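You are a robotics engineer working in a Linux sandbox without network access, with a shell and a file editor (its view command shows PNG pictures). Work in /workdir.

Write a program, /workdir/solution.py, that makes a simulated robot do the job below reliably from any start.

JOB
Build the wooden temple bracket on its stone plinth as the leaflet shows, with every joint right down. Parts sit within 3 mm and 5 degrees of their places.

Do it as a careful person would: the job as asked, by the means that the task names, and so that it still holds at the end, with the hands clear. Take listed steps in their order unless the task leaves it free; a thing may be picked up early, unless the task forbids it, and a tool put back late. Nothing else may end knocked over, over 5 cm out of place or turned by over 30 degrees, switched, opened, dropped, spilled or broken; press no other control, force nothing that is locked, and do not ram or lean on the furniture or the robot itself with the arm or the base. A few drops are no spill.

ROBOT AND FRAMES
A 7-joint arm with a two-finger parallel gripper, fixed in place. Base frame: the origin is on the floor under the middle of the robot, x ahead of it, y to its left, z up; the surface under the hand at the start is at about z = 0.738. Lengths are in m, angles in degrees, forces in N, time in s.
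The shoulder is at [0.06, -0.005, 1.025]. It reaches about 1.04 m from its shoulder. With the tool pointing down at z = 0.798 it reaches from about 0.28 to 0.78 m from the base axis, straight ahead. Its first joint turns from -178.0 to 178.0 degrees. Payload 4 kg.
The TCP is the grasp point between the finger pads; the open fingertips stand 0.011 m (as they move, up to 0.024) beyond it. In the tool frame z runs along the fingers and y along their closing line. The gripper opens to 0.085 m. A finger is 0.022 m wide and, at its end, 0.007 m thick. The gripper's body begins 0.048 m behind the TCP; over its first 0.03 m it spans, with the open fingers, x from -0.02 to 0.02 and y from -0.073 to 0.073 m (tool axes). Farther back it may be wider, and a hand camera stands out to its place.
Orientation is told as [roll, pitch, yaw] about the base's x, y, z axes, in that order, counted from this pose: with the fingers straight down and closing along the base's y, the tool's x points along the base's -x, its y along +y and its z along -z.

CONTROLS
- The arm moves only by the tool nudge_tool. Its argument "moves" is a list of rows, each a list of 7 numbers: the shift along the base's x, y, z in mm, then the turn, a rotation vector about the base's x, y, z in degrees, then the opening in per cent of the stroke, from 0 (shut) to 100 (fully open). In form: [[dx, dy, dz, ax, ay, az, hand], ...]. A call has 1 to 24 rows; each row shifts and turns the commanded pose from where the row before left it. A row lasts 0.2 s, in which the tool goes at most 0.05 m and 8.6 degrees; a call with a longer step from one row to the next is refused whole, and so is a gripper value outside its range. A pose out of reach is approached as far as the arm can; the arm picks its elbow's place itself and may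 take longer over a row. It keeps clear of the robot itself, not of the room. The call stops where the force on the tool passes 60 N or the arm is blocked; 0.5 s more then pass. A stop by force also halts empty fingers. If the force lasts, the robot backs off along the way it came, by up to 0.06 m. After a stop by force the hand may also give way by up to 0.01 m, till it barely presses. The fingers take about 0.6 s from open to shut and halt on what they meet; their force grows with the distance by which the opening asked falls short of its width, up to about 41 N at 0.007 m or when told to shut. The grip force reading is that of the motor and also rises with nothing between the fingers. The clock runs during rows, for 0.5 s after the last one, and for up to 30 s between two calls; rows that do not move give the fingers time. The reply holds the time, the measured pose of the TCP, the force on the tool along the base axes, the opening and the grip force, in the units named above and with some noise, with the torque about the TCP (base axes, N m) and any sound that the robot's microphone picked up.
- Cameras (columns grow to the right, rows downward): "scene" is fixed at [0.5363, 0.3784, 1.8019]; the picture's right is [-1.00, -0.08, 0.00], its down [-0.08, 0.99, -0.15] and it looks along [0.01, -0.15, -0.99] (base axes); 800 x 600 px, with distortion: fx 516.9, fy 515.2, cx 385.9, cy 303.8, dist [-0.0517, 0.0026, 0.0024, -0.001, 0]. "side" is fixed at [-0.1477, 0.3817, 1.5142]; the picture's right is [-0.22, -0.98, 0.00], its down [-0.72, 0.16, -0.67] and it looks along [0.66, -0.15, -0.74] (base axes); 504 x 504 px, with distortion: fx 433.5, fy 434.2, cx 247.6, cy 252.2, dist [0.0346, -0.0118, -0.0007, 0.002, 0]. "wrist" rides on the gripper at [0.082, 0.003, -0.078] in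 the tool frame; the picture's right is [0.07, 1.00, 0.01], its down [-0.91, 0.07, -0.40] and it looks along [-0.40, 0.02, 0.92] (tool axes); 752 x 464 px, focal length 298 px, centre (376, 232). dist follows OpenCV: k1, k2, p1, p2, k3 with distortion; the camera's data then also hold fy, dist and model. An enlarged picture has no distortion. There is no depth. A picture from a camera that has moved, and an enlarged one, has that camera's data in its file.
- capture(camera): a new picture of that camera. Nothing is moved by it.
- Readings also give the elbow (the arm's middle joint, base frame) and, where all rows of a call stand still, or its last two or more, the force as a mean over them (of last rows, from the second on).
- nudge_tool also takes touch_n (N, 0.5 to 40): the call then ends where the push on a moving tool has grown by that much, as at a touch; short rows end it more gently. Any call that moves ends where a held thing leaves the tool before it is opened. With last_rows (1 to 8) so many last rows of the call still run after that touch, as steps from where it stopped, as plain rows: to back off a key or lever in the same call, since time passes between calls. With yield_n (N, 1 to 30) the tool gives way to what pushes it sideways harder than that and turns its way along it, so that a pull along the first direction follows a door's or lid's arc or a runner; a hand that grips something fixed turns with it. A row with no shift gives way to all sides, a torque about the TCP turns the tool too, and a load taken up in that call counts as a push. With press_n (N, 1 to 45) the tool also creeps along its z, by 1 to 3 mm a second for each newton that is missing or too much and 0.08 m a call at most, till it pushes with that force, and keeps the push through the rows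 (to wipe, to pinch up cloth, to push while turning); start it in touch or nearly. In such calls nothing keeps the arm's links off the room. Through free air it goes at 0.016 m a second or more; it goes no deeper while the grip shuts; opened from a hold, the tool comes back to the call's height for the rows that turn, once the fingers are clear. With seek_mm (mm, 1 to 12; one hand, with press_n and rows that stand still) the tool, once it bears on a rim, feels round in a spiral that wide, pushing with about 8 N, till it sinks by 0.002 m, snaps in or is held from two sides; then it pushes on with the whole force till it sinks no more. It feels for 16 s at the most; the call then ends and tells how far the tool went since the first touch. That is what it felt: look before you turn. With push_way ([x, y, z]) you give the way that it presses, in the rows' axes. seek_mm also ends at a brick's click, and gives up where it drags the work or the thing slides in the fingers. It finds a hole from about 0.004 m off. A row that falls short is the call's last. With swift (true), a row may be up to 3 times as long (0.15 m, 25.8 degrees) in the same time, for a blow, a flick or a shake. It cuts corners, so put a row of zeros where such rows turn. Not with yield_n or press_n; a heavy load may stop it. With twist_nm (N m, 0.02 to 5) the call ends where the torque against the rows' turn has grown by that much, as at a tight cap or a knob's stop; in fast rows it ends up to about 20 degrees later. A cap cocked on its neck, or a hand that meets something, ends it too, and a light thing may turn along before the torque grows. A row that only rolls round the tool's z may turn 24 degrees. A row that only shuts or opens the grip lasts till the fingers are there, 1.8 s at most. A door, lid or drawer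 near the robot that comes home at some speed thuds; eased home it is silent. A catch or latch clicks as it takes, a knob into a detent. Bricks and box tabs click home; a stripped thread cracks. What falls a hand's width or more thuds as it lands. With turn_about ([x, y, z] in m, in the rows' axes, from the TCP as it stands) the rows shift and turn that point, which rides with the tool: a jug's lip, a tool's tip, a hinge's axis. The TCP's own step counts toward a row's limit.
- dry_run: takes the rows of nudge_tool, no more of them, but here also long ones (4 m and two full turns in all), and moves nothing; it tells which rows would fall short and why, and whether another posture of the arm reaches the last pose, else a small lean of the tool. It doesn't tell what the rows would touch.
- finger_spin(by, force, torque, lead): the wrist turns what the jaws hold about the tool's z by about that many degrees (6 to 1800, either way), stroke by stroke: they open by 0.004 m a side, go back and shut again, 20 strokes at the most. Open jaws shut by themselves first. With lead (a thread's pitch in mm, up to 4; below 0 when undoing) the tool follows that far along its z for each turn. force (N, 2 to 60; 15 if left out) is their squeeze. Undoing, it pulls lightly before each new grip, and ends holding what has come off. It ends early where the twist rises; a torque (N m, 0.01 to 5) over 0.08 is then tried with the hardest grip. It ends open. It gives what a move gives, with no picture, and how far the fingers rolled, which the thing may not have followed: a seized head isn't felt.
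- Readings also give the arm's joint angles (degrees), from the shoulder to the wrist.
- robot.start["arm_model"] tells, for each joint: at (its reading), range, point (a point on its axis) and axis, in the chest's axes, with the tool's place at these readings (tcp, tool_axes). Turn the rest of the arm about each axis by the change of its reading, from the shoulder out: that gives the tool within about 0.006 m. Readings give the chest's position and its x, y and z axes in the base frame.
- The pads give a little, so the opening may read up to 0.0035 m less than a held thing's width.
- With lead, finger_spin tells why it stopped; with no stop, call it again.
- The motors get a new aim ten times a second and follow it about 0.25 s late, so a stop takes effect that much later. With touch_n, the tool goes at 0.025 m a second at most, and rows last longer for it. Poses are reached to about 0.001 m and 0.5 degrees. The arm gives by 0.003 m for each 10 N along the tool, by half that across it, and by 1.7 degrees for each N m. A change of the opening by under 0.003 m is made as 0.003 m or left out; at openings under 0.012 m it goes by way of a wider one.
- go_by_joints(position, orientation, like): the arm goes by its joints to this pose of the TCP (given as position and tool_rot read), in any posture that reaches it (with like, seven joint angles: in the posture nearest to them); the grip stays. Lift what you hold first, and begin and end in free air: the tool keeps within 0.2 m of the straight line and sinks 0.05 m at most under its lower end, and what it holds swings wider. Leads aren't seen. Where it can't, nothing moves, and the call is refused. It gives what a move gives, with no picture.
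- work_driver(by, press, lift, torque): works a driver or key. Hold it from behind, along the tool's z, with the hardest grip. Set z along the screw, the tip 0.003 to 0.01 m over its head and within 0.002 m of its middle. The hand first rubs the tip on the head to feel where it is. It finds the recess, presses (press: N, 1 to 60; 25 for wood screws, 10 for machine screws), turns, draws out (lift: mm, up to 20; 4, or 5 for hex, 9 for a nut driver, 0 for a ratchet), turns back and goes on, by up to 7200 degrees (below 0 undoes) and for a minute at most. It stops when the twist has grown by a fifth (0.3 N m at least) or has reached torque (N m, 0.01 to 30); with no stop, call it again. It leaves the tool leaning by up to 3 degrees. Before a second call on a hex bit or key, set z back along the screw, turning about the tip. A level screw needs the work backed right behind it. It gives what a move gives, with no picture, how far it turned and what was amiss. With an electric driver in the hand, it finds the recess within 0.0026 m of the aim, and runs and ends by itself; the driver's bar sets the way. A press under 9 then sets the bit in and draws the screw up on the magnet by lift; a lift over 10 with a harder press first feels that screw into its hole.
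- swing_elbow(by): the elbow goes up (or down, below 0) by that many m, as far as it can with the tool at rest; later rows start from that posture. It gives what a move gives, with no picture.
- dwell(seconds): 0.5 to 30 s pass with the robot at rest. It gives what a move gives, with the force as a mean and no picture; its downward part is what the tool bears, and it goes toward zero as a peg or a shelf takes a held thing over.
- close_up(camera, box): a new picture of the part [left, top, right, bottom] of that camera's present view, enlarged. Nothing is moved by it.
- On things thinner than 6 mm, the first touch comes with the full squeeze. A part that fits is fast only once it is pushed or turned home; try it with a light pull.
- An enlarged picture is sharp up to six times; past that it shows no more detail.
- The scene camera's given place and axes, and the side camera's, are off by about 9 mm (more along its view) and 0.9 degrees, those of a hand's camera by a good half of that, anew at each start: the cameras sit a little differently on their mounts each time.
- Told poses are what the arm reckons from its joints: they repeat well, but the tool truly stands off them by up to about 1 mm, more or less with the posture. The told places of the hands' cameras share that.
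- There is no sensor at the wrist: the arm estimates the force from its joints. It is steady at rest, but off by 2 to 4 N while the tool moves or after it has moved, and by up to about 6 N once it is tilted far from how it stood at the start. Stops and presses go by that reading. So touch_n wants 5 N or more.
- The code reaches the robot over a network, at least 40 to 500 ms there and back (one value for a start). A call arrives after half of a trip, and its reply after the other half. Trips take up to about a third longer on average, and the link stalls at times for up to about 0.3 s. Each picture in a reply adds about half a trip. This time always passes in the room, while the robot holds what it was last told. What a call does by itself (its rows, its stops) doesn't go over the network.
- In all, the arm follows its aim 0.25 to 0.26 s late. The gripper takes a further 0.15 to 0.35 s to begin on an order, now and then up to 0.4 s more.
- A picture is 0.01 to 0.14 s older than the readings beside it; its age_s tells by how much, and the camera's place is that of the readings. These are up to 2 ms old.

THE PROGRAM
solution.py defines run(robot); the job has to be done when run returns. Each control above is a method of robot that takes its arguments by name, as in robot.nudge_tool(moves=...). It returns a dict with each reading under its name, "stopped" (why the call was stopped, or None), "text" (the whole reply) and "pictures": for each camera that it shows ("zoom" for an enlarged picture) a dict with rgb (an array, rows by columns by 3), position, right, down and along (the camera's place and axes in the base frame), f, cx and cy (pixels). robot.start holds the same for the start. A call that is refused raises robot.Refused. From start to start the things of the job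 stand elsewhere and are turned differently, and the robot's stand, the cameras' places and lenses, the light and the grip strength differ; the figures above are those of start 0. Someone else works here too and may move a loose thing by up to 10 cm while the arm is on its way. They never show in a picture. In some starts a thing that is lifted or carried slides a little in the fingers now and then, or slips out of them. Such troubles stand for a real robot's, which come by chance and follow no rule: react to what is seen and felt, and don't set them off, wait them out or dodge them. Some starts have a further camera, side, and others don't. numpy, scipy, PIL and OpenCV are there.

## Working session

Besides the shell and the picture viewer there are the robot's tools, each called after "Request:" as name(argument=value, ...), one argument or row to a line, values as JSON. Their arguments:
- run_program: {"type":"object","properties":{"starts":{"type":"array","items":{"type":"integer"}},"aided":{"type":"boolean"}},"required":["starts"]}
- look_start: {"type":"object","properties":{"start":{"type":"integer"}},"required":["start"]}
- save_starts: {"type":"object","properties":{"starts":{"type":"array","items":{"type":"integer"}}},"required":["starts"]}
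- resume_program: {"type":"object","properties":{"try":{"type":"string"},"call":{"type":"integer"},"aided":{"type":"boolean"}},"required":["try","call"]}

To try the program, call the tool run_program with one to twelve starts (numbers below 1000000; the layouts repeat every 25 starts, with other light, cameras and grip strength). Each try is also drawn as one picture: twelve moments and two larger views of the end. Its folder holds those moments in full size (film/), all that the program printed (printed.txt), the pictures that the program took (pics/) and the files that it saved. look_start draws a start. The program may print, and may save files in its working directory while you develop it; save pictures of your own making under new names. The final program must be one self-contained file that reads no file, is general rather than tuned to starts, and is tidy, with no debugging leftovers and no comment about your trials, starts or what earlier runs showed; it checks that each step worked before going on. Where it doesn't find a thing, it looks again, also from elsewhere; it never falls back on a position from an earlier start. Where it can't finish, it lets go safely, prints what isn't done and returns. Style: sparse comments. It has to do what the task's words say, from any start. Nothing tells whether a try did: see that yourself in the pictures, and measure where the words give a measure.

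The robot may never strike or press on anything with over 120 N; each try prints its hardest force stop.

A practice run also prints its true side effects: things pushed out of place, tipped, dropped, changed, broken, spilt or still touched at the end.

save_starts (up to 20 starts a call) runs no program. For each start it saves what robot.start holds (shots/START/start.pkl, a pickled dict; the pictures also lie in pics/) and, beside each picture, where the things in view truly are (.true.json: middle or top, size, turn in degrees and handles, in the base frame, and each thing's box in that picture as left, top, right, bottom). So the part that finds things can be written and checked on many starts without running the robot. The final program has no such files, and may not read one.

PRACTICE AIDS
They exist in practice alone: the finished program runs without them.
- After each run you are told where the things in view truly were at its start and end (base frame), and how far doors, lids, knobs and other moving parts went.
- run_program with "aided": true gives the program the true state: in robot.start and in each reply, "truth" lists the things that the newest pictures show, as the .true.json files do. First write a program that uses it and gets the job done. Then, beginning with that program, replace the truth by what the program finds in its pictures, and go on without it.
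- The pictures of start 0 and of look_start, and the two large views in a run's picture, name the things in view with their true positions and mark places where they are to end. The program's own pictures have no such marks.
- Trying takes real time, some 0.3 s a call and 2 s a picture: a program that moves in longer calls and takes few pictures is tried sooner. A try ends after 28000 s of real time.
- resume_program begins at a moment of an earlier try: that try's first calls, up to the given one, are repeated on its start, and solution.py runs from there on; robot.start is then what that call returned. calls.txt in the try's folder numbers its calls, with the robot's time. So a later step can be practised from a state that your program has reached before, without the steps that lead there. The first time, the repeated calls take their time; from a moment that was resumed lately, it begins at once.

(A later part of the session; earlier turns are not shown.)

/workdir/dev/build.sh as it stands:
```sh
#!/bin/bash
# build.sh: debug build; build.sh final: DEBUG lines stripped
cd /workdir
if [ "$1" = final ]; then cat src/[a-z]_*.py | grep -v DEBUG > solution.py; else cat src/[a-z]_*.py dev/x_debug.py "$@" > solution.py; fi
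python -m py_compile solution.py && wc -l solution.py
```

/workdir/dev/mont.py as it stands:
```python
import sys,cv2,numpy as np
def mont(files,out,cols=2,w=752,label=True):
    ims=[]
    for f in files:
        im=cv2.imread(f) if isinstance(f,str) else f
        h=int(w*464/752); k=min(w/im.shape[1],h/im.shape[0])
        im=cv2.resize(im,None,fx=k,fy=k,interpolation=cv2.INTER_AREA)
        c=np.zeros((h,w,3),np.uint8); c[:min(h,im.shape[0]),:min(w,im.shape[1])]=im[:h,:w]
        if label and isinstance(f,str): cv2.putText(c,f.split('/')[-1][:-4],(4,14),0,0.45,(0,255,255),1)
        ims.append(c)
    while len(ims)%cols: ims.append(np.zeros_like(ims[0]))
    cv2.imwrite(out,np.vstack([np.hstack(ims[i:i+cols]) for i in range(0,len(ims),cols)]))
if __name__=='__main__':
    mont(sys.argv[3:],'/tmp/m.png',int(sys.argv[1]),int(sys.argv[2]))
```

```bash
cd /workdir && cat src/c_arm.py src/d_find.py
```

```text
DOWN = np.diag([-1.0, 1, -1, 1])
STROKE = 85.0


def pointing(position, yaw, pitch=0.0):
    """A tool pose; a positive pitch brings the camera to the upper side."""
    return frame(position) @ turn(yaw * Z) @ DOWN @ turn(pitch * Y)


def limb(a, b, radius):
    way = unit(b - a)
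    side = unit(np.cross(way, way[[1, 2, 0]] * (1, -2, 3)))
    ring = [radius * apply(turn(angle * way), side) for angle in range(0, 360, 45)]
    return np.vstack([a + ring, b + ring])


class Arm:
    def __init__(self, robot):
        self.robot = robot
        start = robot.start
        model = start["arm_model"]
        joints = 1000 * (np.vstack([model["point"], model["tcp"]])[1::2] + start["chest position"])
        self.shoulder = joints[0]
        self.upper, self.fore, self.hand = np.linalg.norm(np.diff(joints, axis=0), axis=1)
        self.reach = self.upper + self.fore - 13
        self.mounts = {name: Mount() for name in start["pictures"]}
        self.read(start)
        self.aim, self.asked = self.pose, self.opening
        self.first = {name: self.view(name, picture) for name, picture in start["pictures"].items()}
        self.camera = inverse(self.pose) @ self.first["wrist"].told

    def read(self, reply):
        axes = Rotation.from_euler("xyz", reply["tool_rot"], degrees=True).as_matrix()
        self.pose = frame(1000 * np.array(reply["position"]), axes) @ DOWN
        self.opening = 1000 * reply["opening"]
        self.elbow = 1000 * np.array(reply["elbow"])
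        self.joints = np.array(reply["joint angles"])
        self.force = np.array(reply["ft_force"])

    def wrist(self, tool):
        return apply(tool, -self.hand * Z)

    def posture(self, tool):
        """The elbow's place and the last joint's angle with the elbow up, or None out of reach."""
        line = self.wrist(tool) - self.shoulder
        length = np.linalg.norm(line)
        if length > self.reach or length < 270 or np.hypot(*line[:2]) < 215:
            return None
        along = (self.upper ** 2 - self.fore ** 2 + length ** 2) / (2 * length)
        up = unit(Z - line * line[2] / length ** 2)
        elbow = line * along / length + up * np.sqrt(self.upper ** 2 - along ** 2)
        forearm = unit(line - elbow)
        hinge = np.cross(forearm, tool[:3, 2])
        if not -0.38 < forearm @ tool[:3, 2] < 0.98 or hinge @ np.cross(Z, line) < 0:
            return None
        return self.shoulder + elbow, heading([-hinge @ tool[:3, 1], hinge @ tool[:3, 0]])

    def leaned(self, tool, most, pivot=None):
        """The pose itself where it is in reach, else tipped by as little as will do."""
        pivot = tool[:3, 3] if pivot is None else pivot
        axis = unit(np.cross(tool[:3, 2], pivot - self.shoulder))
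        for angle in sorted(span(most, 0.5 if most < 20 else 1.5), key=abs):
            pose = about(pivot, turn(angle * axis)) @ tool
            if self.posture(pose):
                return pose
        return None

    def follow(self, poses, opening=None, pace=40.0, rest=0, **options):
        """Goes through the poses; tells whether the tool came to the last one unhindered."""
        if opening is not None:
            self.asked = opening
        hand = float(np.clip(100 * self.asked / STROKE, 0, 100))
        rows = []
        for a, b in zip([self.aim] + poses, poses):
            step = np.r_[b[:3, 3] - a[:3, 3], turn_of(b @ inverse(a))]
            n = 1 + int(max(np.linalg.norm(step[:3]) / pace, np.linalg.norm(step[3:]) / 8.5))
            rows += [(step / n).tolist() + [hand]] * n
            self.aim = b
        rows += [[0.0] * 6 + [hand]] * rest
        for k in range(0, len(rows), 24):
            reply = self.robot.nudge_tool(moves=rows[k:k + 24], **options)
            self.read(reply)
            if reply["stopped"]:
                DEBUG and DEBUG('stopped', reply['stopped'], self.force)
                self.aim = self.pose
                return False
        return True

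    def grip(self, opening):
        return self.follow([], opening, rest=2)

    def jump(self, tool):
        """Goes by the joints to a pose in free air, with the elbow up."""
        like = [heading(self.wrist(tool) - self.shoulder), 30, 0, 80, 0, 65, self.posture(tool)[1]]
        angles = Rotation.from_matrix((tool @ DOWN)[:3, :3]).as_euler("xyz", degrees=True)
        self.read(self.robot.go_by_joints(position=(tool[:3, 3] / 1000).tolist(), orientation=angles.tolist(),
                                          like=[float(angle) for angle in like]))
        self.aim = tool

    def view(self, camera, picture):
        solids = [apply(self.pose, b) for b in finger_boxes(self.opening)]
        if camera != "wrist":
            wrist = self.wrist(self.pose)
            solids += [limb(self.shoulder, self.elbow, 60), limb(self.elbow, wrist, 60),
                       limb(apply(self.pose, -70 * Z), apply(self.pose, -(self.hand + 50) * Z), 58),
                       apply(self.pose, box((0, 105), (-35, 35), (-190, -60)))]
        return View(picture, self.mounts[camera], Solids(solids))

    def picture(self, camera, window=None):
        if window is None:
            picture = self.robot.capture(camera=camera)["pictures"][camera]
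        else:
            picture = self.robot.close_up(camera=camera, box=[int(edge) for edge in window])["pictures"]["zoom"]
        if camera == "wrist":
            self.pose = told_pose(picture) @ inverse(self.camera)
        return self.view(camera, picture)

    def preview(self, camera, tool):
        """What a camera would have in sight with the tool at that pose."""
        view = copy.copy(self.first[camera])
        view.screen, view.drift = None, np.zeros(3)
        if camera == "wrist":
            view.told = tool @ self.camera
        return view

    def look(self, points, camera="wrist", border=8.0):
        """A picture, enlarged as far as it still holds the points."""
        view = self.preview(camera, self.pose)
        pixels = view.project(np.vstack([points + step for step in box(*[(-border, border)] * 3)]))
        low, high = np.clip([pixels.min(0), pixels.max(0)], 0, view.size)
        half = view.size * max(((high - low) / view.size).max(), 1 / 6) / 2
        middle = np.clip((low + high) / 2, half, view.size - half)
        return self.picture(camera, np.r_[middle - half, middle + half])


HUES = {"wood": (-66, 34), "red": (-2, 30), "blue": (132, 40), "green": (-146, 34)}


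def chroma(rgb):
    logs = np.log(rgb.astype(np.float32) + 8)
    return logs[..., ::2] - logs[..., 1:2]


def colour_masks(rgb, grey, least=0.16):
    red, blue = np.moveaxis(chroma(rgb) - grey, -1, 0)
    hue, vivid = heading([red, blue]), np.hypot(red, blue) > least
    return {name: vivid & (np.abs(wrap(hue - middle)) < half) for name, (middle, half) in HUES.items()}


def grey_of(view, table_points):
    """The colour that the bare table has in this view."""
    points = table_points[view.shows(table_points)]
    colours = view.sample(view.project(points)) if len(points) > 20 else view.rgb[::8, ::8].reshape(-1, 3)
    return np.median(chroma(colours), axis=0)


def fan(centre, azimuths, radii):
    return np.array([centre + apply(turn(azimuth * Z), radius * X) for azimuth in azimuths for radius in radii])


def plinths_in(view, grey, centre, reach):
    """Fits the plinth round each patch of wood that could be its tenon."""
    masks = colour_masks(cv2.GaussianBlur(view.rgb, (0, 0), 0.8), grey)
    vivid = np.any(list(masks.values()), axis=0)
    _, _, stats, middles = cv2.connectedComponentsWithStats((masks["wood"] | masks["red"]).astype(np.uint8))
    for stat, middle in zip(stats[1:], middles[1:]):
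        foot = view.ground(middle, centre[2] + 42) - 42 * Z
        width, height, side = np.array([stat[2], stat[3], np.sqrt(stat[4])]) * view.pixel_size(foot + 42 * Z)
        if not 12 < side < 34 or max(width, height) > 1.8 * side or np.linalg.norm(foot - centre) > reach:
            continue
        ring = fan(foot + SLAB * Z, range(0, 360, 15), (36, 48))
        ring = view.project(ring[view.shows(ring)]).astype(int)
        if len(ring) < 36 or vivid[ring[:, 1], ring[:, 0]].mean() > 0.3:
            continue
        trials = [Part("plinth", frame(foot) @ turn(yaw * Z), scale)
                  for yaw in range(0, 90, 15) for scale in (0.87, 0.93, 0.99, 1.05, 1.11)]
        best = max(trials, key=lambda part: search([view], loose(part, 1, 1), [3, 3, 0, 0, 0, 8], 3.0))
        fit([view], [best], [loose(best, 5, 5, 0, 0.7), ScaleFreedom([best], 0.05)], rounds=(2.5, 1.5, 0.8))
        if best.quality > 0.35:
            yield best


def find_plinth(views, table_points):
    """The plinth that most views agree on."""
    found = [part for view in views
             for part in plinths_in(view, grey_of(view, table_points), table_points.mean(0), 500)]
    backing = [sum(other.quality - 0.3 for other in found if mismatch(part, other) < 30) for part in found]
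    if max(backing, default=0) < 0.5:
        return None
    leader = found[int(np.argmax(backing))]
    best = max((part for part in found if mismatch(part, leader) < 30), key=lambda part: part.quality)
    return best.at(levelled(best.pose))


def aim_camera(view, seen, true):
    """Corrects a camera's mount so that things seen at some places come to lie at their true ones."""
    pixels = view.project(seen)

    def errors(twist):
        view.mount.error = frame(12 * twist[:3]) @ turn(0.7 * twist[3:])
        return np.r_[(view.project(true) - pixels).ravel() * view.pixel_size(true[0]), twist]

    errors(least_squares(errors, np.zeros(6), loss="soft_l1", f_scale=3).x)


def plaque_shares(plinth, views, table_points, others):
    """For each side of the plinth, how much of the plaque's place is golden; NaN for a side not seen."""
    shares = np.full(4, np.nan)
    for view, side in itertools.product(views, range(4)):
        spin = turn(90 * side * Z)
        points = plinth.world(apply(spin, box(span(30, 3), [-66], (10, 12, 14))))
        seen = view.shows(points, [plinth, *others])
        if seen.mean() > 0.3 and unit(view.eye - points.mean(0)) @ (plinth.pose @ spin)[:3, 1] < -0.2:
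            golden = colour_masks(view.sample(view.project(points[seen])), grey_of(view, table_points))["wood"]
            shares[side] = np.fmax(shares[side], golden.mean())
    return shares


def rests(kind, upright):
    """The ways in which a part can lie on a level top."""
    shape = SHAPES[kind]
    if upright:
        return [np.eye(4)]
    if kind == "column":
        return [turn(90 * Y) @ turn(roll * Z) for roll in (0, 30, 60)]
    return [turn(90 * X), turn(180 * X)] + ([turn(90 * Y)] if shape.symmetry == 180 and not shape.is_bar else [])


def laid(kind, scale, attitude, spot):
    """A part with that attitude, lying on the spot."""
    part = Part(kind, attitude, scale)
    return part.at(frame(spot - np.r_[part.centre[:2], part.corners[:, 2].min()]) @ attitude)


def widened(mask, size):
    return cv2.dilate(mask, np.ones((size, size)))


def opened(mask, size):
    return cv2.morphologyEx(mask, cv2.MORPH_OPEN, np.ones((size, size)))


def closed(mask, size):
    return cv2.morphologyEx(mask, cv2.MORPH_CLOSE, np.ones((size, size)))


class Plan:
    """A view laid flat at one height: the patches of colour that no known part accounts for."""

    CELL = 2.0

    def __init__(self, view, grey, centre, reach, known, clutter):
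        self.view, self.origin, self.cells = view, centre - reach * (X + Y), int(2 * reach / self.CELL)
        quad = self.cells / 2 + np.float32([(-9, -9), (9, -9), (9, 9), (-9, 9)])
        self.warp = cv2.getPerspectiveTransform(quad, view.project(self.place(quad)).astype(np.float32))
        masks = colour_masks(cv2.GaussianBlur(view.rgb, (0, 0), 0.8), grey)
        masks = {colour: self.flat(mask, 0) for colour, mask in masks.items()}
        pegs, floor = widened(masks["wood"], 3), widened(opened(masks["wood"] | masks["red"], 45), 3)
        self.masks = {colour: (mask if colour == "wood" else closed(mask | pegs & closed(mask, 11), 5)) & (1 - floor)
                      for colour, mask in masks.items()}
        self.hidden = self.flat(view.silhouette([]), 1)
        tall = clutter[clutter[:, 2] > centre[2] + 70]
        for cell in (view.ground(view.project(tall[view.shows(tall)]), centre[2]) - self.origin)[:, :2] / self.CELL:
            cv2.circle(self.hidden, cell.astype(int).tolist(), 7, 1, -1)
        self.account_for(known)

    def place(self, cells):
        return self.origin + np.asarray(cells) * self.CELL @ np.eye(2, 3)

    def flat(self, mask, outside):
        return cv2.warpPerspective(mask.astype(np.uint8), self.warp, (self.cells, self.cells), borderValue=outside,
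                                   flags=cv2.WARP_INVERSE_MAP | cv2.INTER_NEAREST)

    def account_for(self, parts):
        self.hidden |= widened(self.flat(self.view.silhouette(parts), 0), 3)

    def patches(self, colour):
        mask = opened(self.masks[colour] & (1 - self.hidden), 3)
        gap, most = (7, 25000) if colour in ("blue", "green") else (1, 8000)
        labels = cv2.connectedComponents(widened(mask, gap))[1] * mask
        areas = np.bincount(labels.ravel()) * self.CELL ** 2
        return [np.argwhere(labels == k)[:, ::-1] for k in range(1, len(areas)) if 250 < areas[k] < most]

    def match(self, patch, parts):
        """Shifts each part till its outline best covers the patch; gives the scores."""
        half = int(1.2 * parts[0].radius / self.CELL) + 5
        corner = patch.min(0) - 3 * half // 2
        size = np.ptp(patch, axis=0) + 3 * half + 1
        value = 0.55 * cv2.getRectSubPix(self.hidden, size, corner + (size - 1) / 2).astype(np.float32)
        value[tuple((patch - corner).T[::-1])] = 1
        scores = []
        for part in parts:
            shadow = self.view.ground(self.view.project(part.world(part.shape.body.corners)), self.origin[2])
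            middle = (shadow.min(0) + shadow.max(0)) / 2
            outline = cv2.convexHull((8 * ((shadow - middle)[:, :2] / self.CELL + half)).astype(np.int32))
            inner = cv2.fillConvexPoly(np.zeros((2 * half + 1,) * 2, np.float32), outline, 1, shift=3)
            rim = widened(inner, 9) - inner
            table = cv2.matchTemplate(value, inner / inner.sum() - 0.4 * rim / rim.sum(), cv2.TM_CCORR)
            _, score, _, cell = cv2.minMaxLoc(table)
            part.pose = frame(self.place(corner + cell + half) - middle) @ part.pose
            scores.append(score)
        return np.array(scores)


def colour_agreement(views, grey, part, others):
    """The share of a part in sight that has its colour, for its body or its pegs, whichever is worse."""
    shares = []
    for colour, spots in part.shape.spots:
        points, hits = part.world(spots), []
        for view in filter(lambda v: v.frames(part), views):
            seen = view.shows(points, view.near(part, [part, *others]))
            if seen.any():
                masks = colour_masks(view.sample(view.project(points[seen])), grey, 0.1)
                hits += list(masks["wood"] | masks["red"] if colour in ("wood", "red") else masks[colour])
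        if len(hits) >= 8:
            shares.append(np.mean(hits))
    return min(shares, default=0.0)


def guesses(plan, patch, kind, scale, level, upright):
    shape, spot = SHAPES[kind], np.r_[plan.place(patch.mean(0))[:2], level]
    for rest in rests(kind, upright):
        length, width, _ = np.ptp(apply(rest, shape.corners), axis=0)
        outline = 30 if kind == "column" and upright else 90 if abs(length - width) < 5 else 180
        parts = [laid(kind, scale, turn(yaw * Z) @ rest, spot) for yaw in range(0, outline, 3 if shape.is_bar else 10)]
        scores = plan.match(patch, parts)
        if scores.max() > 0.5:
            best = parts[scores.argmax()]
            for yaw in range(0, shape.symmetry if abs(rest[2, 2]) > 0.5 else 360, outline):
                yield best.at(about(best.centre, turn(yaw * Z)) @ best.pose)


def settle(views, part, others, reach, size_doubt=0.0):
    """Fits a part that lies on a level top, from a rough guess."""
    search(views, loose(part, 1, 1), [reach, reach, 0, 0, 0, 3 if part.shape.is_bar else 15], 1.4, others)
    scale = part.scale
    fit(views, [part], [loose(part, 3, 8), ScaleFreedom([part], size_doubt)], others, rounds=(1.2, 0.6))
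    part.scale = scale


def identify(plan, grey, close_views, wanted, scale, level, known, upright):
    """Finds parts of the wanted kinds in a plan; close_views gives the pictures to judge a place by."""
    found, refused = [], set()
    for colour in HUES:
        kinds = [kind for kind in SHAPES if kind in wanted and SHAPES[kind].colour == colour]
        while kinds and (patches := [p for p in plan.patches(colour) if p.tobytes() not in refused]):
            patch, others = patches[0], known + found
            refused.add(patch.tobytes())
            if np.hypot(*plan.place(patch.mean(0))[:2]) > 1000:
                continue
            trials = [part for kind in kinds for part in guesses(plan, patch, kind, scale, level, upright)]
            views = close_views(np.vstack([part.bounds for part in trials])) if trials else []
            for part in trials:
                settle(views, part, others, 5, 0.01)
                part.quality *= min(1, 0.5 + 0.7 * colour_agreement(views, grey, part, others), part.evidence / 12)
            best = max(trials, key=lambda part: part.quality + 0.0003 * part.radius, default=None)
            DEBUG and DEBUG('identify', trials)
            if best and best.quality > 0.62:
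                found.append(best)
                plan.account_for([best])
    return found


def stereo_points(first, second, table):
    """Places in space of the marks that two views both show."""
    pictures = [cv2.cvtColor(v.rgb, cv2.COLOR_RGB2GRAY) for v in (first, second)]
    marks = cv2.goodFeaturesToTrack(pictures[0], 2500, 0.004, 4, blockSize=5).reshape(-1, 2)
    marks = marks[first.shows(first.eye + 300 * first.rays(marks))]
    quad = (first.centre + 60 * np.array([(-1, -1), (1, -1), (1, 1), (-1, 1)])).astype(np.float32)
    points, likeness = np.zeros((len(marks), 3)), np.zeros(len(marks))
    window = (marks[:, None] + box(span(5, 1), span(5, 1), [0])[:, :2]).astype(np.float32)

    def patches(picture, shift):
        values = cv2.remap(picture, window + shift[:, None], None, cv2.INTER_LINEAR).astype(float)
        return unit(values - values.mean(1, keepdims=True))

    for height in (30, 110, 170, 220):
        plane = cv2.getPerspectiveTransform(quad, second.project(first.ground(quad, table + height)).astype(np.float32))
        warped = cv2.warpPerspective(pictures[1], plane, tuple(first.size), flags=cv2.WARP_INVERSE_MAP | 1)
        moved = cv2.calcOpticalFlowPyrLK(pictures[0], warped, marks, None, winSize=(13, 13), maxLevel=2)[0]
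        a, b = first.rays(marks), second.rays(cv2.perspectiveTransform(moved[None], plane)[0])
        base, normal = second.eye - first.eye, np.cross(a, b)
        depth = (np.cross(base, b) * normal).sum(1) / ((normal ** 2).sum(1) + 1e-12)
        meet = np.abs(unit(normal) @ base) < 0.6 * depth / first.f
        score = (patches(pictures[0], 0 * marks) * patches(warped, moved - marks)).sum(1) * meet
        better = score > likeness
        points[better], likeness[better] = (first.eye + depth[:, None] * a)[better], score[better]
    return points[likeness > 0.85]


def find_clutter(views, table):
    """Points on whatever stands on the table, from a row of views."""
    pairs = list(zip(views, views[1:])) + list(zip(views[1:], views))
    points = np.vstack([stereo_points(a, b, table) for a, b in pairs])
    points = points[(points[:, 2] > table + 12) & (points[:, 2] < table + 320) & (np.hypot(*points.T[:2]) < 1150)]
    return points[cKDTree(points).query_ball_point(points, 25, return_length=True) >= 6]
```

```bash
cd /workdir && cat src/e_plan.py src/f_site.py
```

```text
@functools.lru_cache(None)
def fingers(opening):
    return Solids(finger_boxes(opening))


@functools.lru_cache(None)
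def envelope(kind, scale):
    return Solids([scale * SHAPES[kind].bounds])


class Space:
    """What the hand and its load have to keep clear of."""

    def __init__(self, arm, table, parts, clutter):
        self.arm, self.table = arm, table
        skins = [part.world(part.shape.skin) for part in parts]
        self.points = np.vstack([clutter, *skins])
        self.doubt = np.zeros(len(self.points))
        self.doubt[:len(clutter)] = np.where(clutter[:, 2] > table + 70, 18, 10)
        self.housing = Solids([box((-38, 38), (-44, 44), (-150, -76)),
                               limb(-135 * Z, -(arm.hand + 45) * Z, 52),
                               box((0, 82), (-48, 48), (-205, -140)),
                               arm.camera[:3, 3] + box((-24, 24), (-21, 21), (-40, 10))])
        self.forearm = Solids([limb(0 * Z, arm.fore * Z, 70)])

    def passage(self, solids, pose, margin, ray):
        offsets = self.points - apply(pose, solids.middle)
        share = np.clip(offsets @ ray / (ray @ ray), 0, 1)
        near = np.linalg.norm(offsets - share[:, None] * ray, axis=1) < solids.radius + margin + self.doubt
        if not near.any():
            return 0.0
        points = apply(inverse(pose), self.points[near])
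        return solids.crossings(points, -ray @ pose[:3, :3], margin + self.doubt[near, None]).max()

    def blocked(self, tool, opening, margin, load=None, ray=500 * Z):
        """How far the hand must go along the ray till nothing more is in its way; 0 where all is free."""
        bodies = [(fingers(round(opening)), tool, margin), (self.housing, tool, margin + 3)]
        if load is not None:
            bodies.append((envelope(load.kind, load.scale), tool @ load.pose, 1.5 * margin - 6))
        if posture := self.arm.posture(tool):
            wrist = self.arm.wrist(tool)
            bodies.append((self.forearm, frame(wrist) @ turn_between(Z, posture[0] - wrist), margin))
        sunk = self.table + margin - min(apply(tool, solids.corners)[:, 2].min() for solids, _, _ in bodies[:2])
        return max(sunk, np.linalg.norm(ray) * max(self.passage(*body, ray) for body in bodies))

    def route(self, start, goal, opening, load):
        """Poses up to the goal that pass over all that is on the way, no higher than need be."""
        shift = goal[:3, 3] - start[:3, 3]
        for swing in sorted(wrap(heading(goal[:, 1]) - heading(start[:, 1])) + span(360, 360), key=abs)[:2]:
            rest = turn_of(inverse(turn(swing * Z) @ start) @ goal)
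            n = 1 + int(max(np.linalg.norm(shift) / 24, np.hypot(swing, np.linalg.norm(rest)) / 7.5))
            line = [frame(start[:3, 3] + t * shift, (turn(t * swing * Z) @ start @ turn(t * rest))[:3, :3])
                    for t in np.linspace(0, 1, 2 * n + 1)]
            margins = np.minimum(11, 1 + 4 * (n - np.abs(span(n, 1))))
            lifts = np.zeros(len(line))
            for _ in range(6):
                poses = [self.arm.leaned(raised(pose, lift), 70) for pose, lift in zip(line, lifts)]
                if any(pose is None for pose in poses):
                    break
                if np.abs(np.diff([self.arm.posture(pose)[1] for pose in poses])).max() > 90:
                    break
                more = np.array([self.blocked(p, opening, m, load) for p, m in zip(poses, margins)])
                if more.max() < 1:
                    return poses[::2] + [goal]
                lifts = np.maximum(lifts, ndimage.maximum_filter1d((lifts + more + 2) * (more > 0), 5))
                lifts = np.minimum(np.maximum.accumulate(lifts), np.maximum.accumulate(lifts[::-1])[::-1])
        raise Trouble("no free way for the hand")

    def workable(self, tool, rise, lean=0):
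        """The lean that the arm needs to work at a pose and to rise from it; None if it can't."""
        poses = [self.arm.leaned(tool, lean), self.arm.leaned(raised(tool, rise), 1.5 * lean)]
        if any(pose is None or abs(self.arm.posture(pose)[1]) > 172 for pose in poses):
            return None
        return np.linalg.norm(turn_of(poses[1] @ inverse(tool)))

    def room(self, tool, width, load=None):
        """The widest of a few gaps that the fingers can keep to a part here; None if there's no room."""
        for gap, margin in ((7, 3), (4.5, 2.5), (3, 1.5), (1.8, 0.5)):
            if not self.blocked(tool, width + 2 * gap, margin, load):
                return gap
        return None


GRIP_DEPTHS = {"column": (24,), "large cross block": (22,), "small cross block": (16,), "grooved block": (15, 11),
               "short blue arm": (10,), "short green arm": (10,), "long blue arm": (13, 9),
               "long green arm": (13, 9), "blue beam": (10, 7), "green beam": (13, 10, 7)}


class Grasp:
    def __init__(self, part, tool, width, depth, cost):
        self.part, self.hold = part, inverse(tool) @ part.pose
        self.width, self.depth, self.cost, self.gap = width, depth, cost, None

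    @property
    def tool(self):
        return self.part.pose @ inverse(self.hold)


def grasps(part):
    """Ways to take a part by two of its sides, each with a cost for how far it is from the handiest."""
    axes = part.pose[:3, :3].T
    closings = [sign * axis for axis in axes for sign in (1, -1)]
    if part.kind == "column":
        level = unit(np.cross(axes[2], Z) + 1e-3 * axes[0])
        closings = [apply(turn(a * axes[2]), level) for a in range(0, 360, 30 if abs(axes[2, 2]) > 0.9 else 180)]
    for closing in closings:
        if abs(closing[2]) > 0.6:
            continue
        down = unit(closing * closing[2] - Z)
        square = frame(part.world(part.shape.body.middle), np.c_[np.cross(closing, down), closing, down])
        length, width, height = np.ptp(apply(inverse(square), part.world(part.shape.body.corners)), axis=0)
        if width > 62:
            continue
        # Off the middle, the fingers miss an arm's notch and the camera sees a beam's end.
        offsets = {0: 0.0}
        if "arm" in part.kind:
            offsets = {-23: 0.0, 23: 0.4} | ({-42: 0.7, 42: 0.9, -60: 2.0, 60: 2.0} if length > 150 else {})
        elif "beam" in part.kind:
            offsets = {30: 0.0, 42: 0.4, 0: 0.8, -30: 0.6, -44: 0.8, 55: 1.2, -56: 1.4}
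        for (offset, cost), pitch, (shallow, depth) in itertools.product(
                offsets.items(), (15, 0, 30, -15, 45, -30, 53, 60, 68), enumerate(GRIP_DEPTHS[part.kind])):
            depth = min(depth * part.scale, height - 3.5)
            sine, cosine = np.sin(np.radians(abs(pitch))), np.cos(np.radians(pitch))
            pad = (offset * part.scale, 0, depth - height / 2 - 11 * sine - 6 * cosine)
            tool = square @ frame(pad) @ turn(pitch * Y) @ frame((6 - fingertip(width)) * Z)
            yield Grasp(part, tool, width, depth, cost + ((pitch - 8) / 25) ** 2 + shallow * (1 + 2 * sine))


def cheapest(candidates, judge):
    """The candidate with the least whole cost; judge gives its further cost and a result, or None."""
    best = np.inf, None, None
    for candidate in sorted(candidates, key=lambda c: c.cost):
        if candidate.cost >= best[0] - 0.25:
            break
        verdict = judge(candidate)
        if verdict and candidate.cost + verdict[0] < best[0]:
            best = candidate.cost + verdict[0], candidate, verdict[1]
    return best


class Seat:
    """A part's place over the plinth, whose plaque faces -y; entry is how far the part sinks into its joint."""

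    def __init__(self, step, kind, x, y, z, yaw, entry):
        self.step, self.kind, self.entry = step, kind, entry
        self.model = Part(kind, frame((x, y, z)) @ turn(yaw * Z), 1.0)
        self.part, self.joints = None, []


def leaflet():
    def ring(radius, yaw):
        return [(radius * x, radius * y, yaw + 90 * abs(y)) for x, y in ((1, 0), (-1, 0), (0, 1), (0, -1))]

    middle, across = [(0, 0, 0)], [(0, 0, 90)]
    steps = [("plinth", 0, 0, middle), ("column", 30, 18, middle), ("large cross block", 82, 10, middle),
             ("short blue arm", 100, 12, middle), ("short green arm", 100, 24, across),
             ("small cross block", 124, 6, middle), ("grooved block", 124, 6, ring(INNER, 0)),
             ("long blue arm", 136, 8, middle), ("long green arm", 136, 24, across),
             ("grooved block", 160, 6, ring(OUTER, 90)),
             ("blue beam", 172, 8, ring(OUTER, 90)[2:]), ("green beam", 172, 20, ring(OUTER, 90)[:2])]
    seats = [Seat(number, kind, x, y, z, yaw, entry)
             for number, (kind, z, entry, places) in enumerate(steps, 1) for x, y, yaw in places]
    for lower, upper in itertools.combinations(seats, 2):
        skin = upper.model.world(upper.model.shape.skin)
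        touching = skin[lower.model.shape.distance(lower.model.local(skin)) < 0.05]
        if len(touching) > 3:
            upper.joints.append((lower, (touching.min(0) + touching.max(0)) / 2))
    return seats


class Site:
    """What is known of the table, the loose parts and the tower."""

    def __init__(self, arm):
        self.arm, self.seats = arm, leaflet()
        self.loose, self.held, self.clutter = [], None, np.zeros((0, 3))
        self.table, self.scale = 738.0, 1.0
        scene = arm.first["scene"]
        self.bearing = heading(scene.ground(scene.centre, self.table) - arm.shoulder)
        self.table_points = fan(np.r_[arm.shoulder[:2], self.table], self.bearing + span(26, 2), range(440, 700, 15))

    @property
    def plinth(self):
        return self.seats[0].part

    @property
    def tower(self):
        return [seat.part for seat in self.seats if seat.part]

    @property
    def parts(self):
        return self.tower + self.loose

    def missing(self):
        needed = collections.Counter(seat.kind for seat in self.seats if not seat.part)
        return needed - collections.Counter(part.kind for part in self.loose + [self.held] if part)

    def space(self, without=None, also=()):
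        return Space(self.arm, self.table, [p for p in self.parts if p is not without] + list(also), self.clutter)

    def travel(self, goal, opening=None):
        arm = self.arm
        widest = arm.opening if opening is None else max(arm.opening, opening)
        poses = self.space().route(arm.aim, goal, widest, self.held)
        if opening is not None and opening > arm.opening + 1 and not arm.follow([poses.pop(0)]):
            raise Trouble("the hand was stopped on its way")
        if not arm.follow(poses, opening, rest=2):
            raise Trouble("the hand was stopped on its way")

    def lookout(self, azimuth):
        """A pose high over the table's near side from which the hand's camera looks across it."""
        azimuth += self.bearing
        out = apply(turn(azimuth * Z), X)
        place = np.r_[self.arm.shoulder[:2], self.table + 300] + 450 * out
        return about(place, turn(30 * np.cross(out, Z))) @ pointing(place, azimuth - 90, 12)

    def vantage(self, target, side, distance, slant):
        """A free pose from which the hand's camera sees the target from that side, or None."""
        eye = target + distance * apply(turn(side * Z) @ turn(slant * Y), Z)
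        space = self.space()
        for twist, off in itertools.product((0, 25, -25, 180, 90, -90), (20, 33, 8)):
            tool = turn((side + 180) * Z) @ DOWN @ turn(-slant * Y) @ turn(twist * Z) @ turn(off * Y)
            tool = frame(eye - apply(tool, self.arm.camera[:3, 3])) @ tool
            if space.workable(tool, 0) is not None and not space.blocked(tool, STROKE, 18):
                return tool
        return None

    def view_from(self, target, side, distance, slant):
        tool = self.vantage(target, side, distance, slant)
        if tool is None:
            return []
        self.travel(tool, STROKE)
        return [self.arm.picture("wrist")]

    def survey(self):
        arm, sweep = self.arm, []
        self.seats[0].part = None
        arm.follow([raised(arm.aim, max(self.table + 310 - arm.aim[2, 3], 0))], STROKE)
        arm.jump(self.lookout(-50))
        for azimuth in range(-50, 51, 10):
            arm.follow([self.lookout(azimuth)], rest=2)
            sweep.append(arm.picture("wrist"))
        self.seats[0].part = find_plinth(sweep, self.table_points)
        if not self.plinth:
            raise Trouble("the plinth is not to be seen")
        self.clutter = find_clutter(sweep, self.table)
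        views = sweep + self.circle_plinth()
        self.calibrate_on_plinth(views)
        self.clutter = find_clutter(sweep, self.table)
        self.aim_fixed_cameras()
        self.look_round()
        self.calibrate_on_parts(views)
        self.find_front(views)
        for part in self.parts:
            self.clutter = self.clutter[part.shape.distance(part.local(self.clutter)) > 16]
        self.area = Delaunay([part.centre[:2] for part in self.parts])

    def circle_plinth(self):
        centre, views = self.plinth.centre, []
        back = heading(self.arm.shoulder - centre)
        for side, distance, slant in ((-25, 290, 15), (-45, 220, 35), (-100, 230, 30), (-150, 300, 0),
                                      (-190, 220, 15), (-250, 230, 30), (-290, 300, 20), (-325, 220, 35)):
            views += self.view_from(centre, back + side, distance, slant)
        return views

    def sight_plinth(self, view, reach):
        found = plinths_in(view, grey_of(view, self.table_points), self.plinth.pose[:3, 3], reach)
        return max(found, key=lambda part: part.quality, default=None)

    def calibrate_on_plinth(self, views):
        plinth, used = self.plinth, []
        for view in views:
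            if seen := self.sight_plinth(view, 45):
                view.drift = plinth.centre - view.eye - (seen.centre - view.eye) * plinth.scale / seen.scale
                used.append(view)
        freedoms = [loose(plinth, 15, 3, 15), ScaleFreedom([plinth], 0.05),
                    MountFreedom(self.arm.mounts["wrist"], [5, 5, 7, 0.6, 0.6, 0.6])]
        fit(used, [plinth], freedoms + [DriftFreedom([view], 0.3) for view in used], rounds=(2.5, 1.5, 0.8, 0.4))
        DEBUG and DEBUG('plinth', len(used), plinth.quality, np.abs([view.drift for view in used]).max())
        if len(used) < 6 or views[-1] not in used or np.abs([view.drift for view in used]).max() > 3:
            raise Trouble("the views of the plinth don't agree")
        self.table, self.scale = plinth.pose[2, 3], plinth.scale

    def aim_fixed_cameras(self):
        self.travel(self.lookout(-45))
        view = self.arm.picture("scene")
        if seen := self.sight_plinth(view, 80):
            aim_camera(view, seen.at(nearest(alike(seen), self.plinth.pose)).bounds, self.plinth.bounds)

    def calibrate_on_parts(self, views):
        seen = {part: part.centre for part in self.parts}
        for part in self.loose:
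            settle(views, part, self.parts, 9)
        parts = [self.plinth] + [part for part in self.loose if part.quality > 0.55]
        freedoms = [Freedom(self.parts, np.eye(4), [0, 0, 3, 0, 0, 0]), ScaleFreedom(self.loose, 0.02),
                    ScaleFreedom([self.plinth], 0.02), MountFreedom(self.arm.mounts["wrist"], [3, 3, 3, 0.4, 0.4, 0.4])]
        freedoms += [loose(part, 3, 3) for part in parts] + [DriftFreedom([view], 0.15) for view in views]
        fit(views, parts, freedoms, self.parts, rounds=(1.2, 0.6, 0.4))
        self.table, self.scale = self.plinth.pose[2, 3], parts[-1].scale
        self.plinth.scale = self.scale
        aim_camera(self.arm.first["scene"], np.array([seen[p] for p in parts]), np.array([p.centre for p in parts]))
        DEBUG and DEBUG('calibrated', self.table, self.scale, np.sort([p.quality for p in self.loose]), self.missing())

    def find_front(self, views):
        """Turns the plinth's frame so that the plaque faces its -y."""
        plinth = self.plinth
        for side, slant in [(None, 0)] + list(itertools.product(range(4), (40, 30))):
            if side is not None:
                views = self.view_from(plinth.centre, heading(plinth.pose[:, 0]) + 90 * side - 90, 260, slant)
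            shares = np.nan_to_num(plaque_shares(plinth, views, self.table_points, self.loose))
            DEBUG and DEBUG('plaque', shares)
            if shares.max() > 0.6:
                plinth.pose = plinth.pose @ turn(90 * shares.argmax() * Z)
                return
        raise Trouble("the plinth's plaque is not to be seen")

    def look_round(self):
        """Checks the loose parts from above, with the arm to either side, and finds those that are missing."""
        azimuth = heading(self.arm.pose[:3, 3] - self.arm.shoulder) - self.bearing
        for side in (-45, 45) if azimuth < 0 else (45, -45):
            self.travel(self.lookout(side), STROKE)
            self.look_with("scene")
            if not self.missing():
                return

    def look_with(self, camera):
        whole, tiles = self.arm.picture(camera), {}
        grey, size = grey_of(whole, self.table_points), whole.size // (2 if camera == "wrist" else 4)

        def close_views(points):
            pixels = whole.project(points)
            low, high = np.clip([(pixels.min(0) - 4) // size, (pixels.max(0) + 4) // size], 0, whole.size // size - 1)
            cells = list(itertools.product(*(range(int(a), int(b) + 1) for a, b in zip(low, high))))
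            for cell in cells:
                if cell not in tiles:
                    tiles[cell] = self.arm.picture(camera, np.r_[size * cell, size * cell + size])
            return [tiles[cell] for cell in cells]

        for part in list(self.loose):
            if whole.shows(part.corners, [p for p in self.parts if p is not part]).mean() > 0.8:
                twin = part.at(part.pose)
                settle(close_views(part.bounds), twin, [p for p in self.parts if p is not part], 3, 0.01)
                if twin.quality < 0.55:
                    DEBUG and DEBUG('gone', part.kind, twin.quality)
                    self.loose.remove(part)
        plan = Plan(whole, grey, self.plinth.pose[:3, 3] + 14 * Z, 620, self.parts, self.clutter)
        for upright in (True, False):
            found = identify(plan, grey, close_views, self.missing(), self.scale, self.table, self.parts, upright)
            for part in sorted(found, key=lambda p: -p.quality):
                if part.kind in self.missing():
                    DEBUG and DEBUG('found', part.kind, part.centre, part.quality, tilt_of(part.pose))
                    self.loose.append(part)
```

```bash
cd /workdir && cat src/g_build.py src/z_run.py dev/lib.py
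```

```text
HOVER = 24.0


class Builder(Site):
    def nominal(self, seat):
        pose = seat.model.pose
        return Part(seat.kind, self.plinth.pose @ frame(self.scale * pose[:3, 3], pose[:3, :3]), self.scale)

    def target(self, seat):
        """Where a part must go to meet the parts below as they really sit, as square as their play allows."""
        part = self.nominal(seat)
        points = self.plinth.world([point for _, point in seat.joints])
        motions = [lower.part.pose @ inverse(self.nominal(lower).pose) for lower, _ in seat.joints]
        shifts = np.array([apply(motion, point) - point for motion, point in zip(motions, points)])
        levers = (points - points.mean(0)) * (1, 1, 0)
        if np.abs(levers).max() > 20:
            yaw = np.degrees(np.cross(levers, shifts)[:, 2].sum() / (levers ** 2).sum())
            play = 0.0 if "beam" in seat.kind else 0.3
        else:
            yaw, play = np.mean([turn_of(motion)[2] for motion in motions]), 2.0
        yaw -= np.clip(yaw, -play, play)
        return part.at(frame(shifts.mean(0)) @ about(points.mean(0), turn(yaw * Z)) @ part.pose)

    def placing(self, space, held, width, seat):
        """The least cost of seating a part that is held so, and the part's pose for it."""
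        options = []
        for pose in alike(self.nominal(seat)):
            tool = pose @ inverse(held)
            lean = space.workable(tool, seat.entry + 4, 8) if tool[2, 2] < -0.65 else None
            if lean is not None and not space.blocked(self.arm.leaned(tool, 8), width + 7, 1.2):
                options.append((0.6 * lean + (abs(self.arm.posture(self.arm.leaned(tool, 8))[1]) / 300) ** 2, pose))
        return min(options, key=lambda option: option[0], default=None)

    def picking(self, space, grasp):
        """The further cost of taking a part so, or None if the hand can't."""
        if space.workable(grasp.tool, grasp.depth + HOVER) is None:
            return None
        grasp.gap = space.room(grasp.tool, grasp.width, grasp.part.at(grasp.hold))
        return grasp.gap and 8 / grasp.gap ** 2

    def plan_direct(self, part, seat, instead=None, also=()):
        space, later = self.space(instead or part), self.space(instead or part, also)

        def judge(grasp):
            cost = self.picking(later, grasp)
            placing = cost and self.placing(space, grasp.hold, grasp.width, seat)
            return placing and (cost + placing[0], placing[1])

        return cheapest([grasp for grasp in grasps(part) if grasp.hold[2, 2] < -0.65], judge)

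    def free_spots(self, space, held, width, attitude, start):
        """Places on the table where a held part can be set down in that attitude, the nearest first."""
        centre = self.plinth.pose[:3, 3]
        spots = centre + box(span(400, 20), span(400, 20), [0])
        away, out = np.linalg.norm(spots - centre, axis=1), np.linalg.norm((spots - self.arm.shoulder)[:, :2], axis=1)
        room = cKDTree(space.points[:, :2]).query(spots[:, :2])[0]
        costs = np.linalg.norm(spots - start, axis=1) + 0.5 * away - 5 * np.minimum(room, 65)
        good = (self.area.find_simplex(spots[:, :2]) >= 0) & (away > 170) & (out < 700) & (room > 24)
        for spot in spots[good][np.argsort(costs[good])][:60]:
            for yaw in sorted(span(165, 15), key=abs):
                part = laid(held.kind, self.scale, turn(yaw * Z) @ attitude, spot)
                tool = part.pose @ inverse(held.pose)
                if (space.workable(tool, 40) is not None and not space.blocked(tool, width + 10, 2.5)
                        and not space.passage(envelope(part.kind, part.scale), part.pose, 12, 500 * Z)):
                    yield part

    def plan_staging(self, part, seat, also=()):
        """A grasp and a place on the table from which the part can be taken better."""
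        space = self.space(part)

        def judge(grasp):
            if cost := self.picking(space, grasp):
                attitude = turn(heading(part.pose[:, 0]) * Z)
                spots = self.free_spots(space, part.at(grasp.hold), grasp.width, attitude, part.centre)
                for there in itertools.islice(spots, 0, 60, 5):
                    if self.plan_direct(there, seat, part, also)[1]:
                        return cost, there
            return None

        return cheapest(grasps(part), judge)

    def locate(self, part):
        """Looks closely at a loose part and at those beside it."""
        near = [p for p in self.loose if p is not part and p.shape.distance(p.local([self.arm.pose[:3, 3]]))[0] < 60]
        view = self.arm.look(part.bounds, border=22)
        before = part.at(part.pose)
        search([view], loose(part, 1, 1), [7, 7, 0, 0, 0, 3 if part.shape.is_bar else 10], 1.2, self.parts)
        fit([view], [part], [loose(part, 3, 5, 0.5, 0.1)], self.parts)
        DEBUG and DEBUG('locate', part.kind, part.centre - before.centre, part.quality, view=view, parts=[part])
        if part.quality < 0.6:
            self.loose.remove(part)
            raise Trouble(f"the {part.kind} is not where it was")

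    def see_held(self, view, others=()):
        """Measures how the part sits in the fingers."""
        tool, held = self.arm.pose, self.held
        pads = tool @ frame((fingertip(self.arm.opening) - 7) * Z)
        spin = 4 if held.kind == "column" else 0
        trials = []
        for reach, pitch in ((1.5, 0), (9, 0), (9, -9), (9, 9), (12, -20), (12, 20)):
            part = held.at(pads @ turn(pitch * Y) @ inverse(pads) @ tool @ held.pose)
            search([view], Freedom([part], pads, [1] * 6), [reach, 1, reach, 0, min(reach, 6), 0], reach / 9 + 0.6, others)
            fit([view], [part], [Freedom([part], pads, [1, 0.5, 1, 0.15, 1, 0.25]),
                                 Freedom([part], part.pose, [0, 0, 0, 0, 0, spin])], others)
            trials.append(part)
            if part.quality > 0.8:
                break
        part = max(trials, key=lambda p: p.quality + 0.05 * (p is trials[0]))
        DEBUG and DEBUG('held', (inverse(tool) @ part.pose)[:3, 3] - held.pose[:3, 3], turn_of(inverse(tool) @ part.pose @ inverse(held.pose)), [p.quality for p in trials])
        if part.quality < 0.55:
            raise Trouble(f"the {held.kind} does not sit right in the fingers")
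        held.pose = inverse(tool) @ part.pose
        return part

    def pick(self, grasp):
        arm, part = self.arm, grasp.part
        self.travel(raised(grasp.tool, grasp.depth + HOVER), grasp.width + 2 * grasp.gap)
        self.locate(part)
        arm.follow([raised(grasp.tool, grasp.depth + 8)], rest=1)
        if not arm.follow([grasp.tool], pace=4, touch_n=9):
            arm.follow([raised(arm.aim, grasp.depth + HOVER)])
            raise Trouble(f"the fingers met something at the {part.kind}")
        arm.grip(0)
        DEBUG and DEBUG('gripped', arm.opening, grasp.width, arm.force)
        if not -4.5 < arm.opening - grasp.width < 2:
            self.let_go(grasp.width + 2 * grasp.gap, grasp.depth + HOVER)
            raise Trouble(f"the fingers missed the {part.kind}")
        self.loose.remove(part)
        self.held = part.at(grasp.hold)
        if not arm.follow([raised(arm.aim, 14)], pace=7):
            raise Trouble(f"the {part.kind} did not come up")

    def let_go(self, opening, rise):
        arm = self.arm
        arm.grip(opening)
        self.held = None
        poses = [arm.leaned(raised(arm.aim, height), 25) for height in np.linspace(0, rise, 6)[1:]]
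        arm.follow([pose for pose in poses if pose is not None], pace=10, rest=1)

    def set_down(self, there):
        arm = self.arm
        self.travel(raised(there.pose @ inverse(self.held.pose), 16))
        self.see_held(arm.look(self.held.at(arm.pose @ self.held.pose).bounds), self.parts)
        arm.follow([raised(there.pose @ inverse(self.held.pose), 6)])
        arm.follow([there.pose @ inverse(self.held.pose)], pace=2, touch_n=7)
        self.let_go(arm.opening + 10, 35)
        self.loose.append(there)

    def see_tower(self, view, parts, others=()):
        """Brings the tower as a whole, and the given parts of it, into line with a picture."""
        tower, axis = self.tower, frame(self.plinth.centre)
        before = self.plinth.centre
        search([view], Freedom(tower, axis, [1] * 6), [2, 2, 1, 0, 0, 0], 1.0, others)
        freedoms = [Freedom(tower, axis, [1, 1, 1, 0, 0, 0.03]), Freedom(tower[1:], axis, [0.1, 0.1, 0, 0, 0, 0.5])]
        freedoms += [loose(part, 0.3, 0.5 if part.shape.is_bar else 1.5) for part in parts if part is not self.plinth]
        fit([view], tower, freedoms, [*others, *self.loose])
        quality = np.average([p.quality for p in tower], weights=[p.evidence + 1e-6 for p in tower])
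        DEBUG and DEBUG('tower', self.plinth.centre - before, quality, [p.quality for p in parts], view=view, parts=tower + list(others))
        if quality < 0.45 or any(p.quality < 0.45 and p.evidence > 25 for p in parts):
            raise Trouble("the tower is not as it was")

    def sight(self, seat, way):
        """Sees the held part and its seat in one picture; gives the part and where it has to go."""
        arm, lower = self.arm, [lower.part for lower, _ in seat.joints]
        part = self.held.at(arm.pose @ self.held.pose)
        view = arm.look(np.vstack([part.bounds, self.nominal(seat).bounds]), border=8 if part.shape.is_bar else 22)
        part = self.see_held(view, self.tower)
        self.see_tower(view, lower, [part])
        goal = part.at(nearest(alike(self.target(seat)), way))
        DEBUG and DEBUG('  sight', goal.local(part.pose[:3, 3]), turn_of(inverse(goal.pose) @ part.pose), 'F', arm.force)
        return part, goal

    def over(self, goal, height):
        tool = raised(goal.pose @ inverse(self.held.pose), height)
        leaned = self.arm.leaned(tool, 15, goal.pose[:3, 3] + height * Z)
        if leaned is None:
            raise Trouble("the seat is out of reach")
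        return leaned

    def insert(self, seat, way):
        arm, entry = self.arm, seat.entry * self.scale
        goal = self.held.at(nearest(alike(self.target(seat)), way))
        self.travel(self.over(goal, entry + 16))
        part, goal = self.sight(seat, way)
        arm.follow([self.over(goal, entry + 3)], pace=8, rest=2)
        part, goal = self.sight(seat, way)
        arm.follow([self.over(goal, height) for height in np.linspace(entry + 2, 0, int(entry / 1.5) + 3)], touch_n=8, rest=1)
        part, goal = self.sight(seat, way)
        if abs(part.centre[2] - goal.centre[2]) > 2:
            arm.follow([self.over(goal, entry + 8)], pace=4)
            raise Trouble(f"the {seat.kind} does not go down")
        self.let_go(arm.opening + 7, 32)
        seat.part = part.at(nearest(alike(goal), self.nominal(seat).pose))
        self.check_seat(seat)

    def check_seat(self, seat):
        part = seat.part
        view = self.arm.look(part.bounds, border=8 if part.shape.is_bar else 25)
        self.see_tower(view, [part] + [lower.part for lower, _ in seat.joints])
        twin = part.at(part.pose)
        fit([view], [twin], [loose(twin, 2, 2, 2, 2)], [p for p in self.tower if p is not part])
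        DEBUG and DEBUG('SEATED', seat.kind, self.nominal(seat).local(twin.pose[:3, 3]), turn_of(inverse(self.nominal(seat).pose) @ twin.pose), twin.quality)

    def fill(self, seat):
        parts = [part for part in self.loose if part.kind == seat.kind]
        if not parts:
            raise Trouble(f"no {seat.kind} is to be seen")
        part = min(parts, key=lambda p: np.linalg.norm(p.centre - self.plinth.centre))
        cost, grasp, way = self.plan_direct(part, seat)
        DEBUG and DEBUG('=== plan', seat.kind, cost, grasp and (grasp.gap, grasp.depth, 180 - tilt_of(grasp.hold), grasp.hold[:3, 3]))
        if grasp:
            self.pick(grasp)
            self.insert(seat, way)
            return
        cost, grasp, there = self.plan_staging(part, seat)
        if not grasp:
            raise Trouble(f"the hand can't get at the {seat.kind}")
        self.pick(grasp)
        self.set_down(there)

    def build(self):
        self.survey()
        for seat in self.seats:
            while not seat.part:
                self.fill(seat)


def run(robot):
    Builder(Arm(robot)).build()
import glob,json,sys,os,pickle,time
sys.path.insert(0,'/workdir/dev')
from mont import mont
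exec(compile(''.join(open(f).read() for f in sorted(glob.glob('/workdir/src/[a-y]_*.py'))),'/tmp/all.py','exec'))
open('/tmp/all.py','w').write(''.join(open(f).read() for f in sorted(glob.glob('/workdir/src/[a-y]_*.py'))))
np.set_printoptions(precision=2,suppress=True,linewidth=200)
def load(path):
    p=json.load(open(path[:-4]+'.json')); p['rgb']=cv2.imread(path)[...,::-1].copy(); return p
def draw(view,parts,k=1,others=()):
    im=cv2.resize(view.rgb[...,::-1],None,fx=k,fy=k,interpolation=cv2.INTER_CUBIC)
    for t in trace_all([view],parts,others,2):
        g,tr=t.match(t.part.world(t.points),0.3)
        for p,q in zip(t.origin,tr):
            cv2.circle(im,tuple(int(x) for x in ((p+0.5)*k-0.5)*16),12,(255,255,0) if q>0.25 else (255,0,255),-1,cv2.LINE_AA,4)
    return im
NAMES={'stone plinth':'plinth','round column':'column'}
def truth(i):
    th={}
    for f in glob.glob(f'/workdir/shots/{i}/pics/*.true.json'):
        for t in json.load(open(f))['things']: th[(t['name'],tuple(t['centre']))]=t
    th=list(th.values()); s=[t for t in th if t['name']=='long green arm'][0]['size'][0]/.194
    return [Part(NAMES.get(t['name'],t['name']),frame([1000*t['centre'][0],1000*t['centre'][1],1000*t['foot_top_z'][0]])@turn(t['yaw']*Z),s) for t in th]
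class FakeRobot:
    def __init__(s,start): s.start=start
def survey_data(i):
    d=sorted(glob.glob(f'/workdir/runs/00[78]_start{i}'))[-1]
    st,log=pickle.load(open(d+'/log.pkl','rb'))
    arm=Arm(FakeRobot(st)); files=[f for f in sorted(glob.glob(d+'/pics/*.png')) if '/000_' not in f]
    assert len(files)==len(log)
    V={}
    for f,l in zip(files,log):
        arm.pose,arm.opening,arm.elbow=l['pose'],l['opening'],l['elbow']
        v=arm.view('scene' if l['tag'] in('scene','tile') else 'wrist',load(f)); v.name=f.split('/')[-1][:3]
        V.setdefault(l['tag'],[]).append(v)
    return arm,V
SETS=[0,1,4,6,7,9,12,13,16,22]
```

```bash
cd /workdir && dev/build.sh
```

```text
1626 solution.py
```

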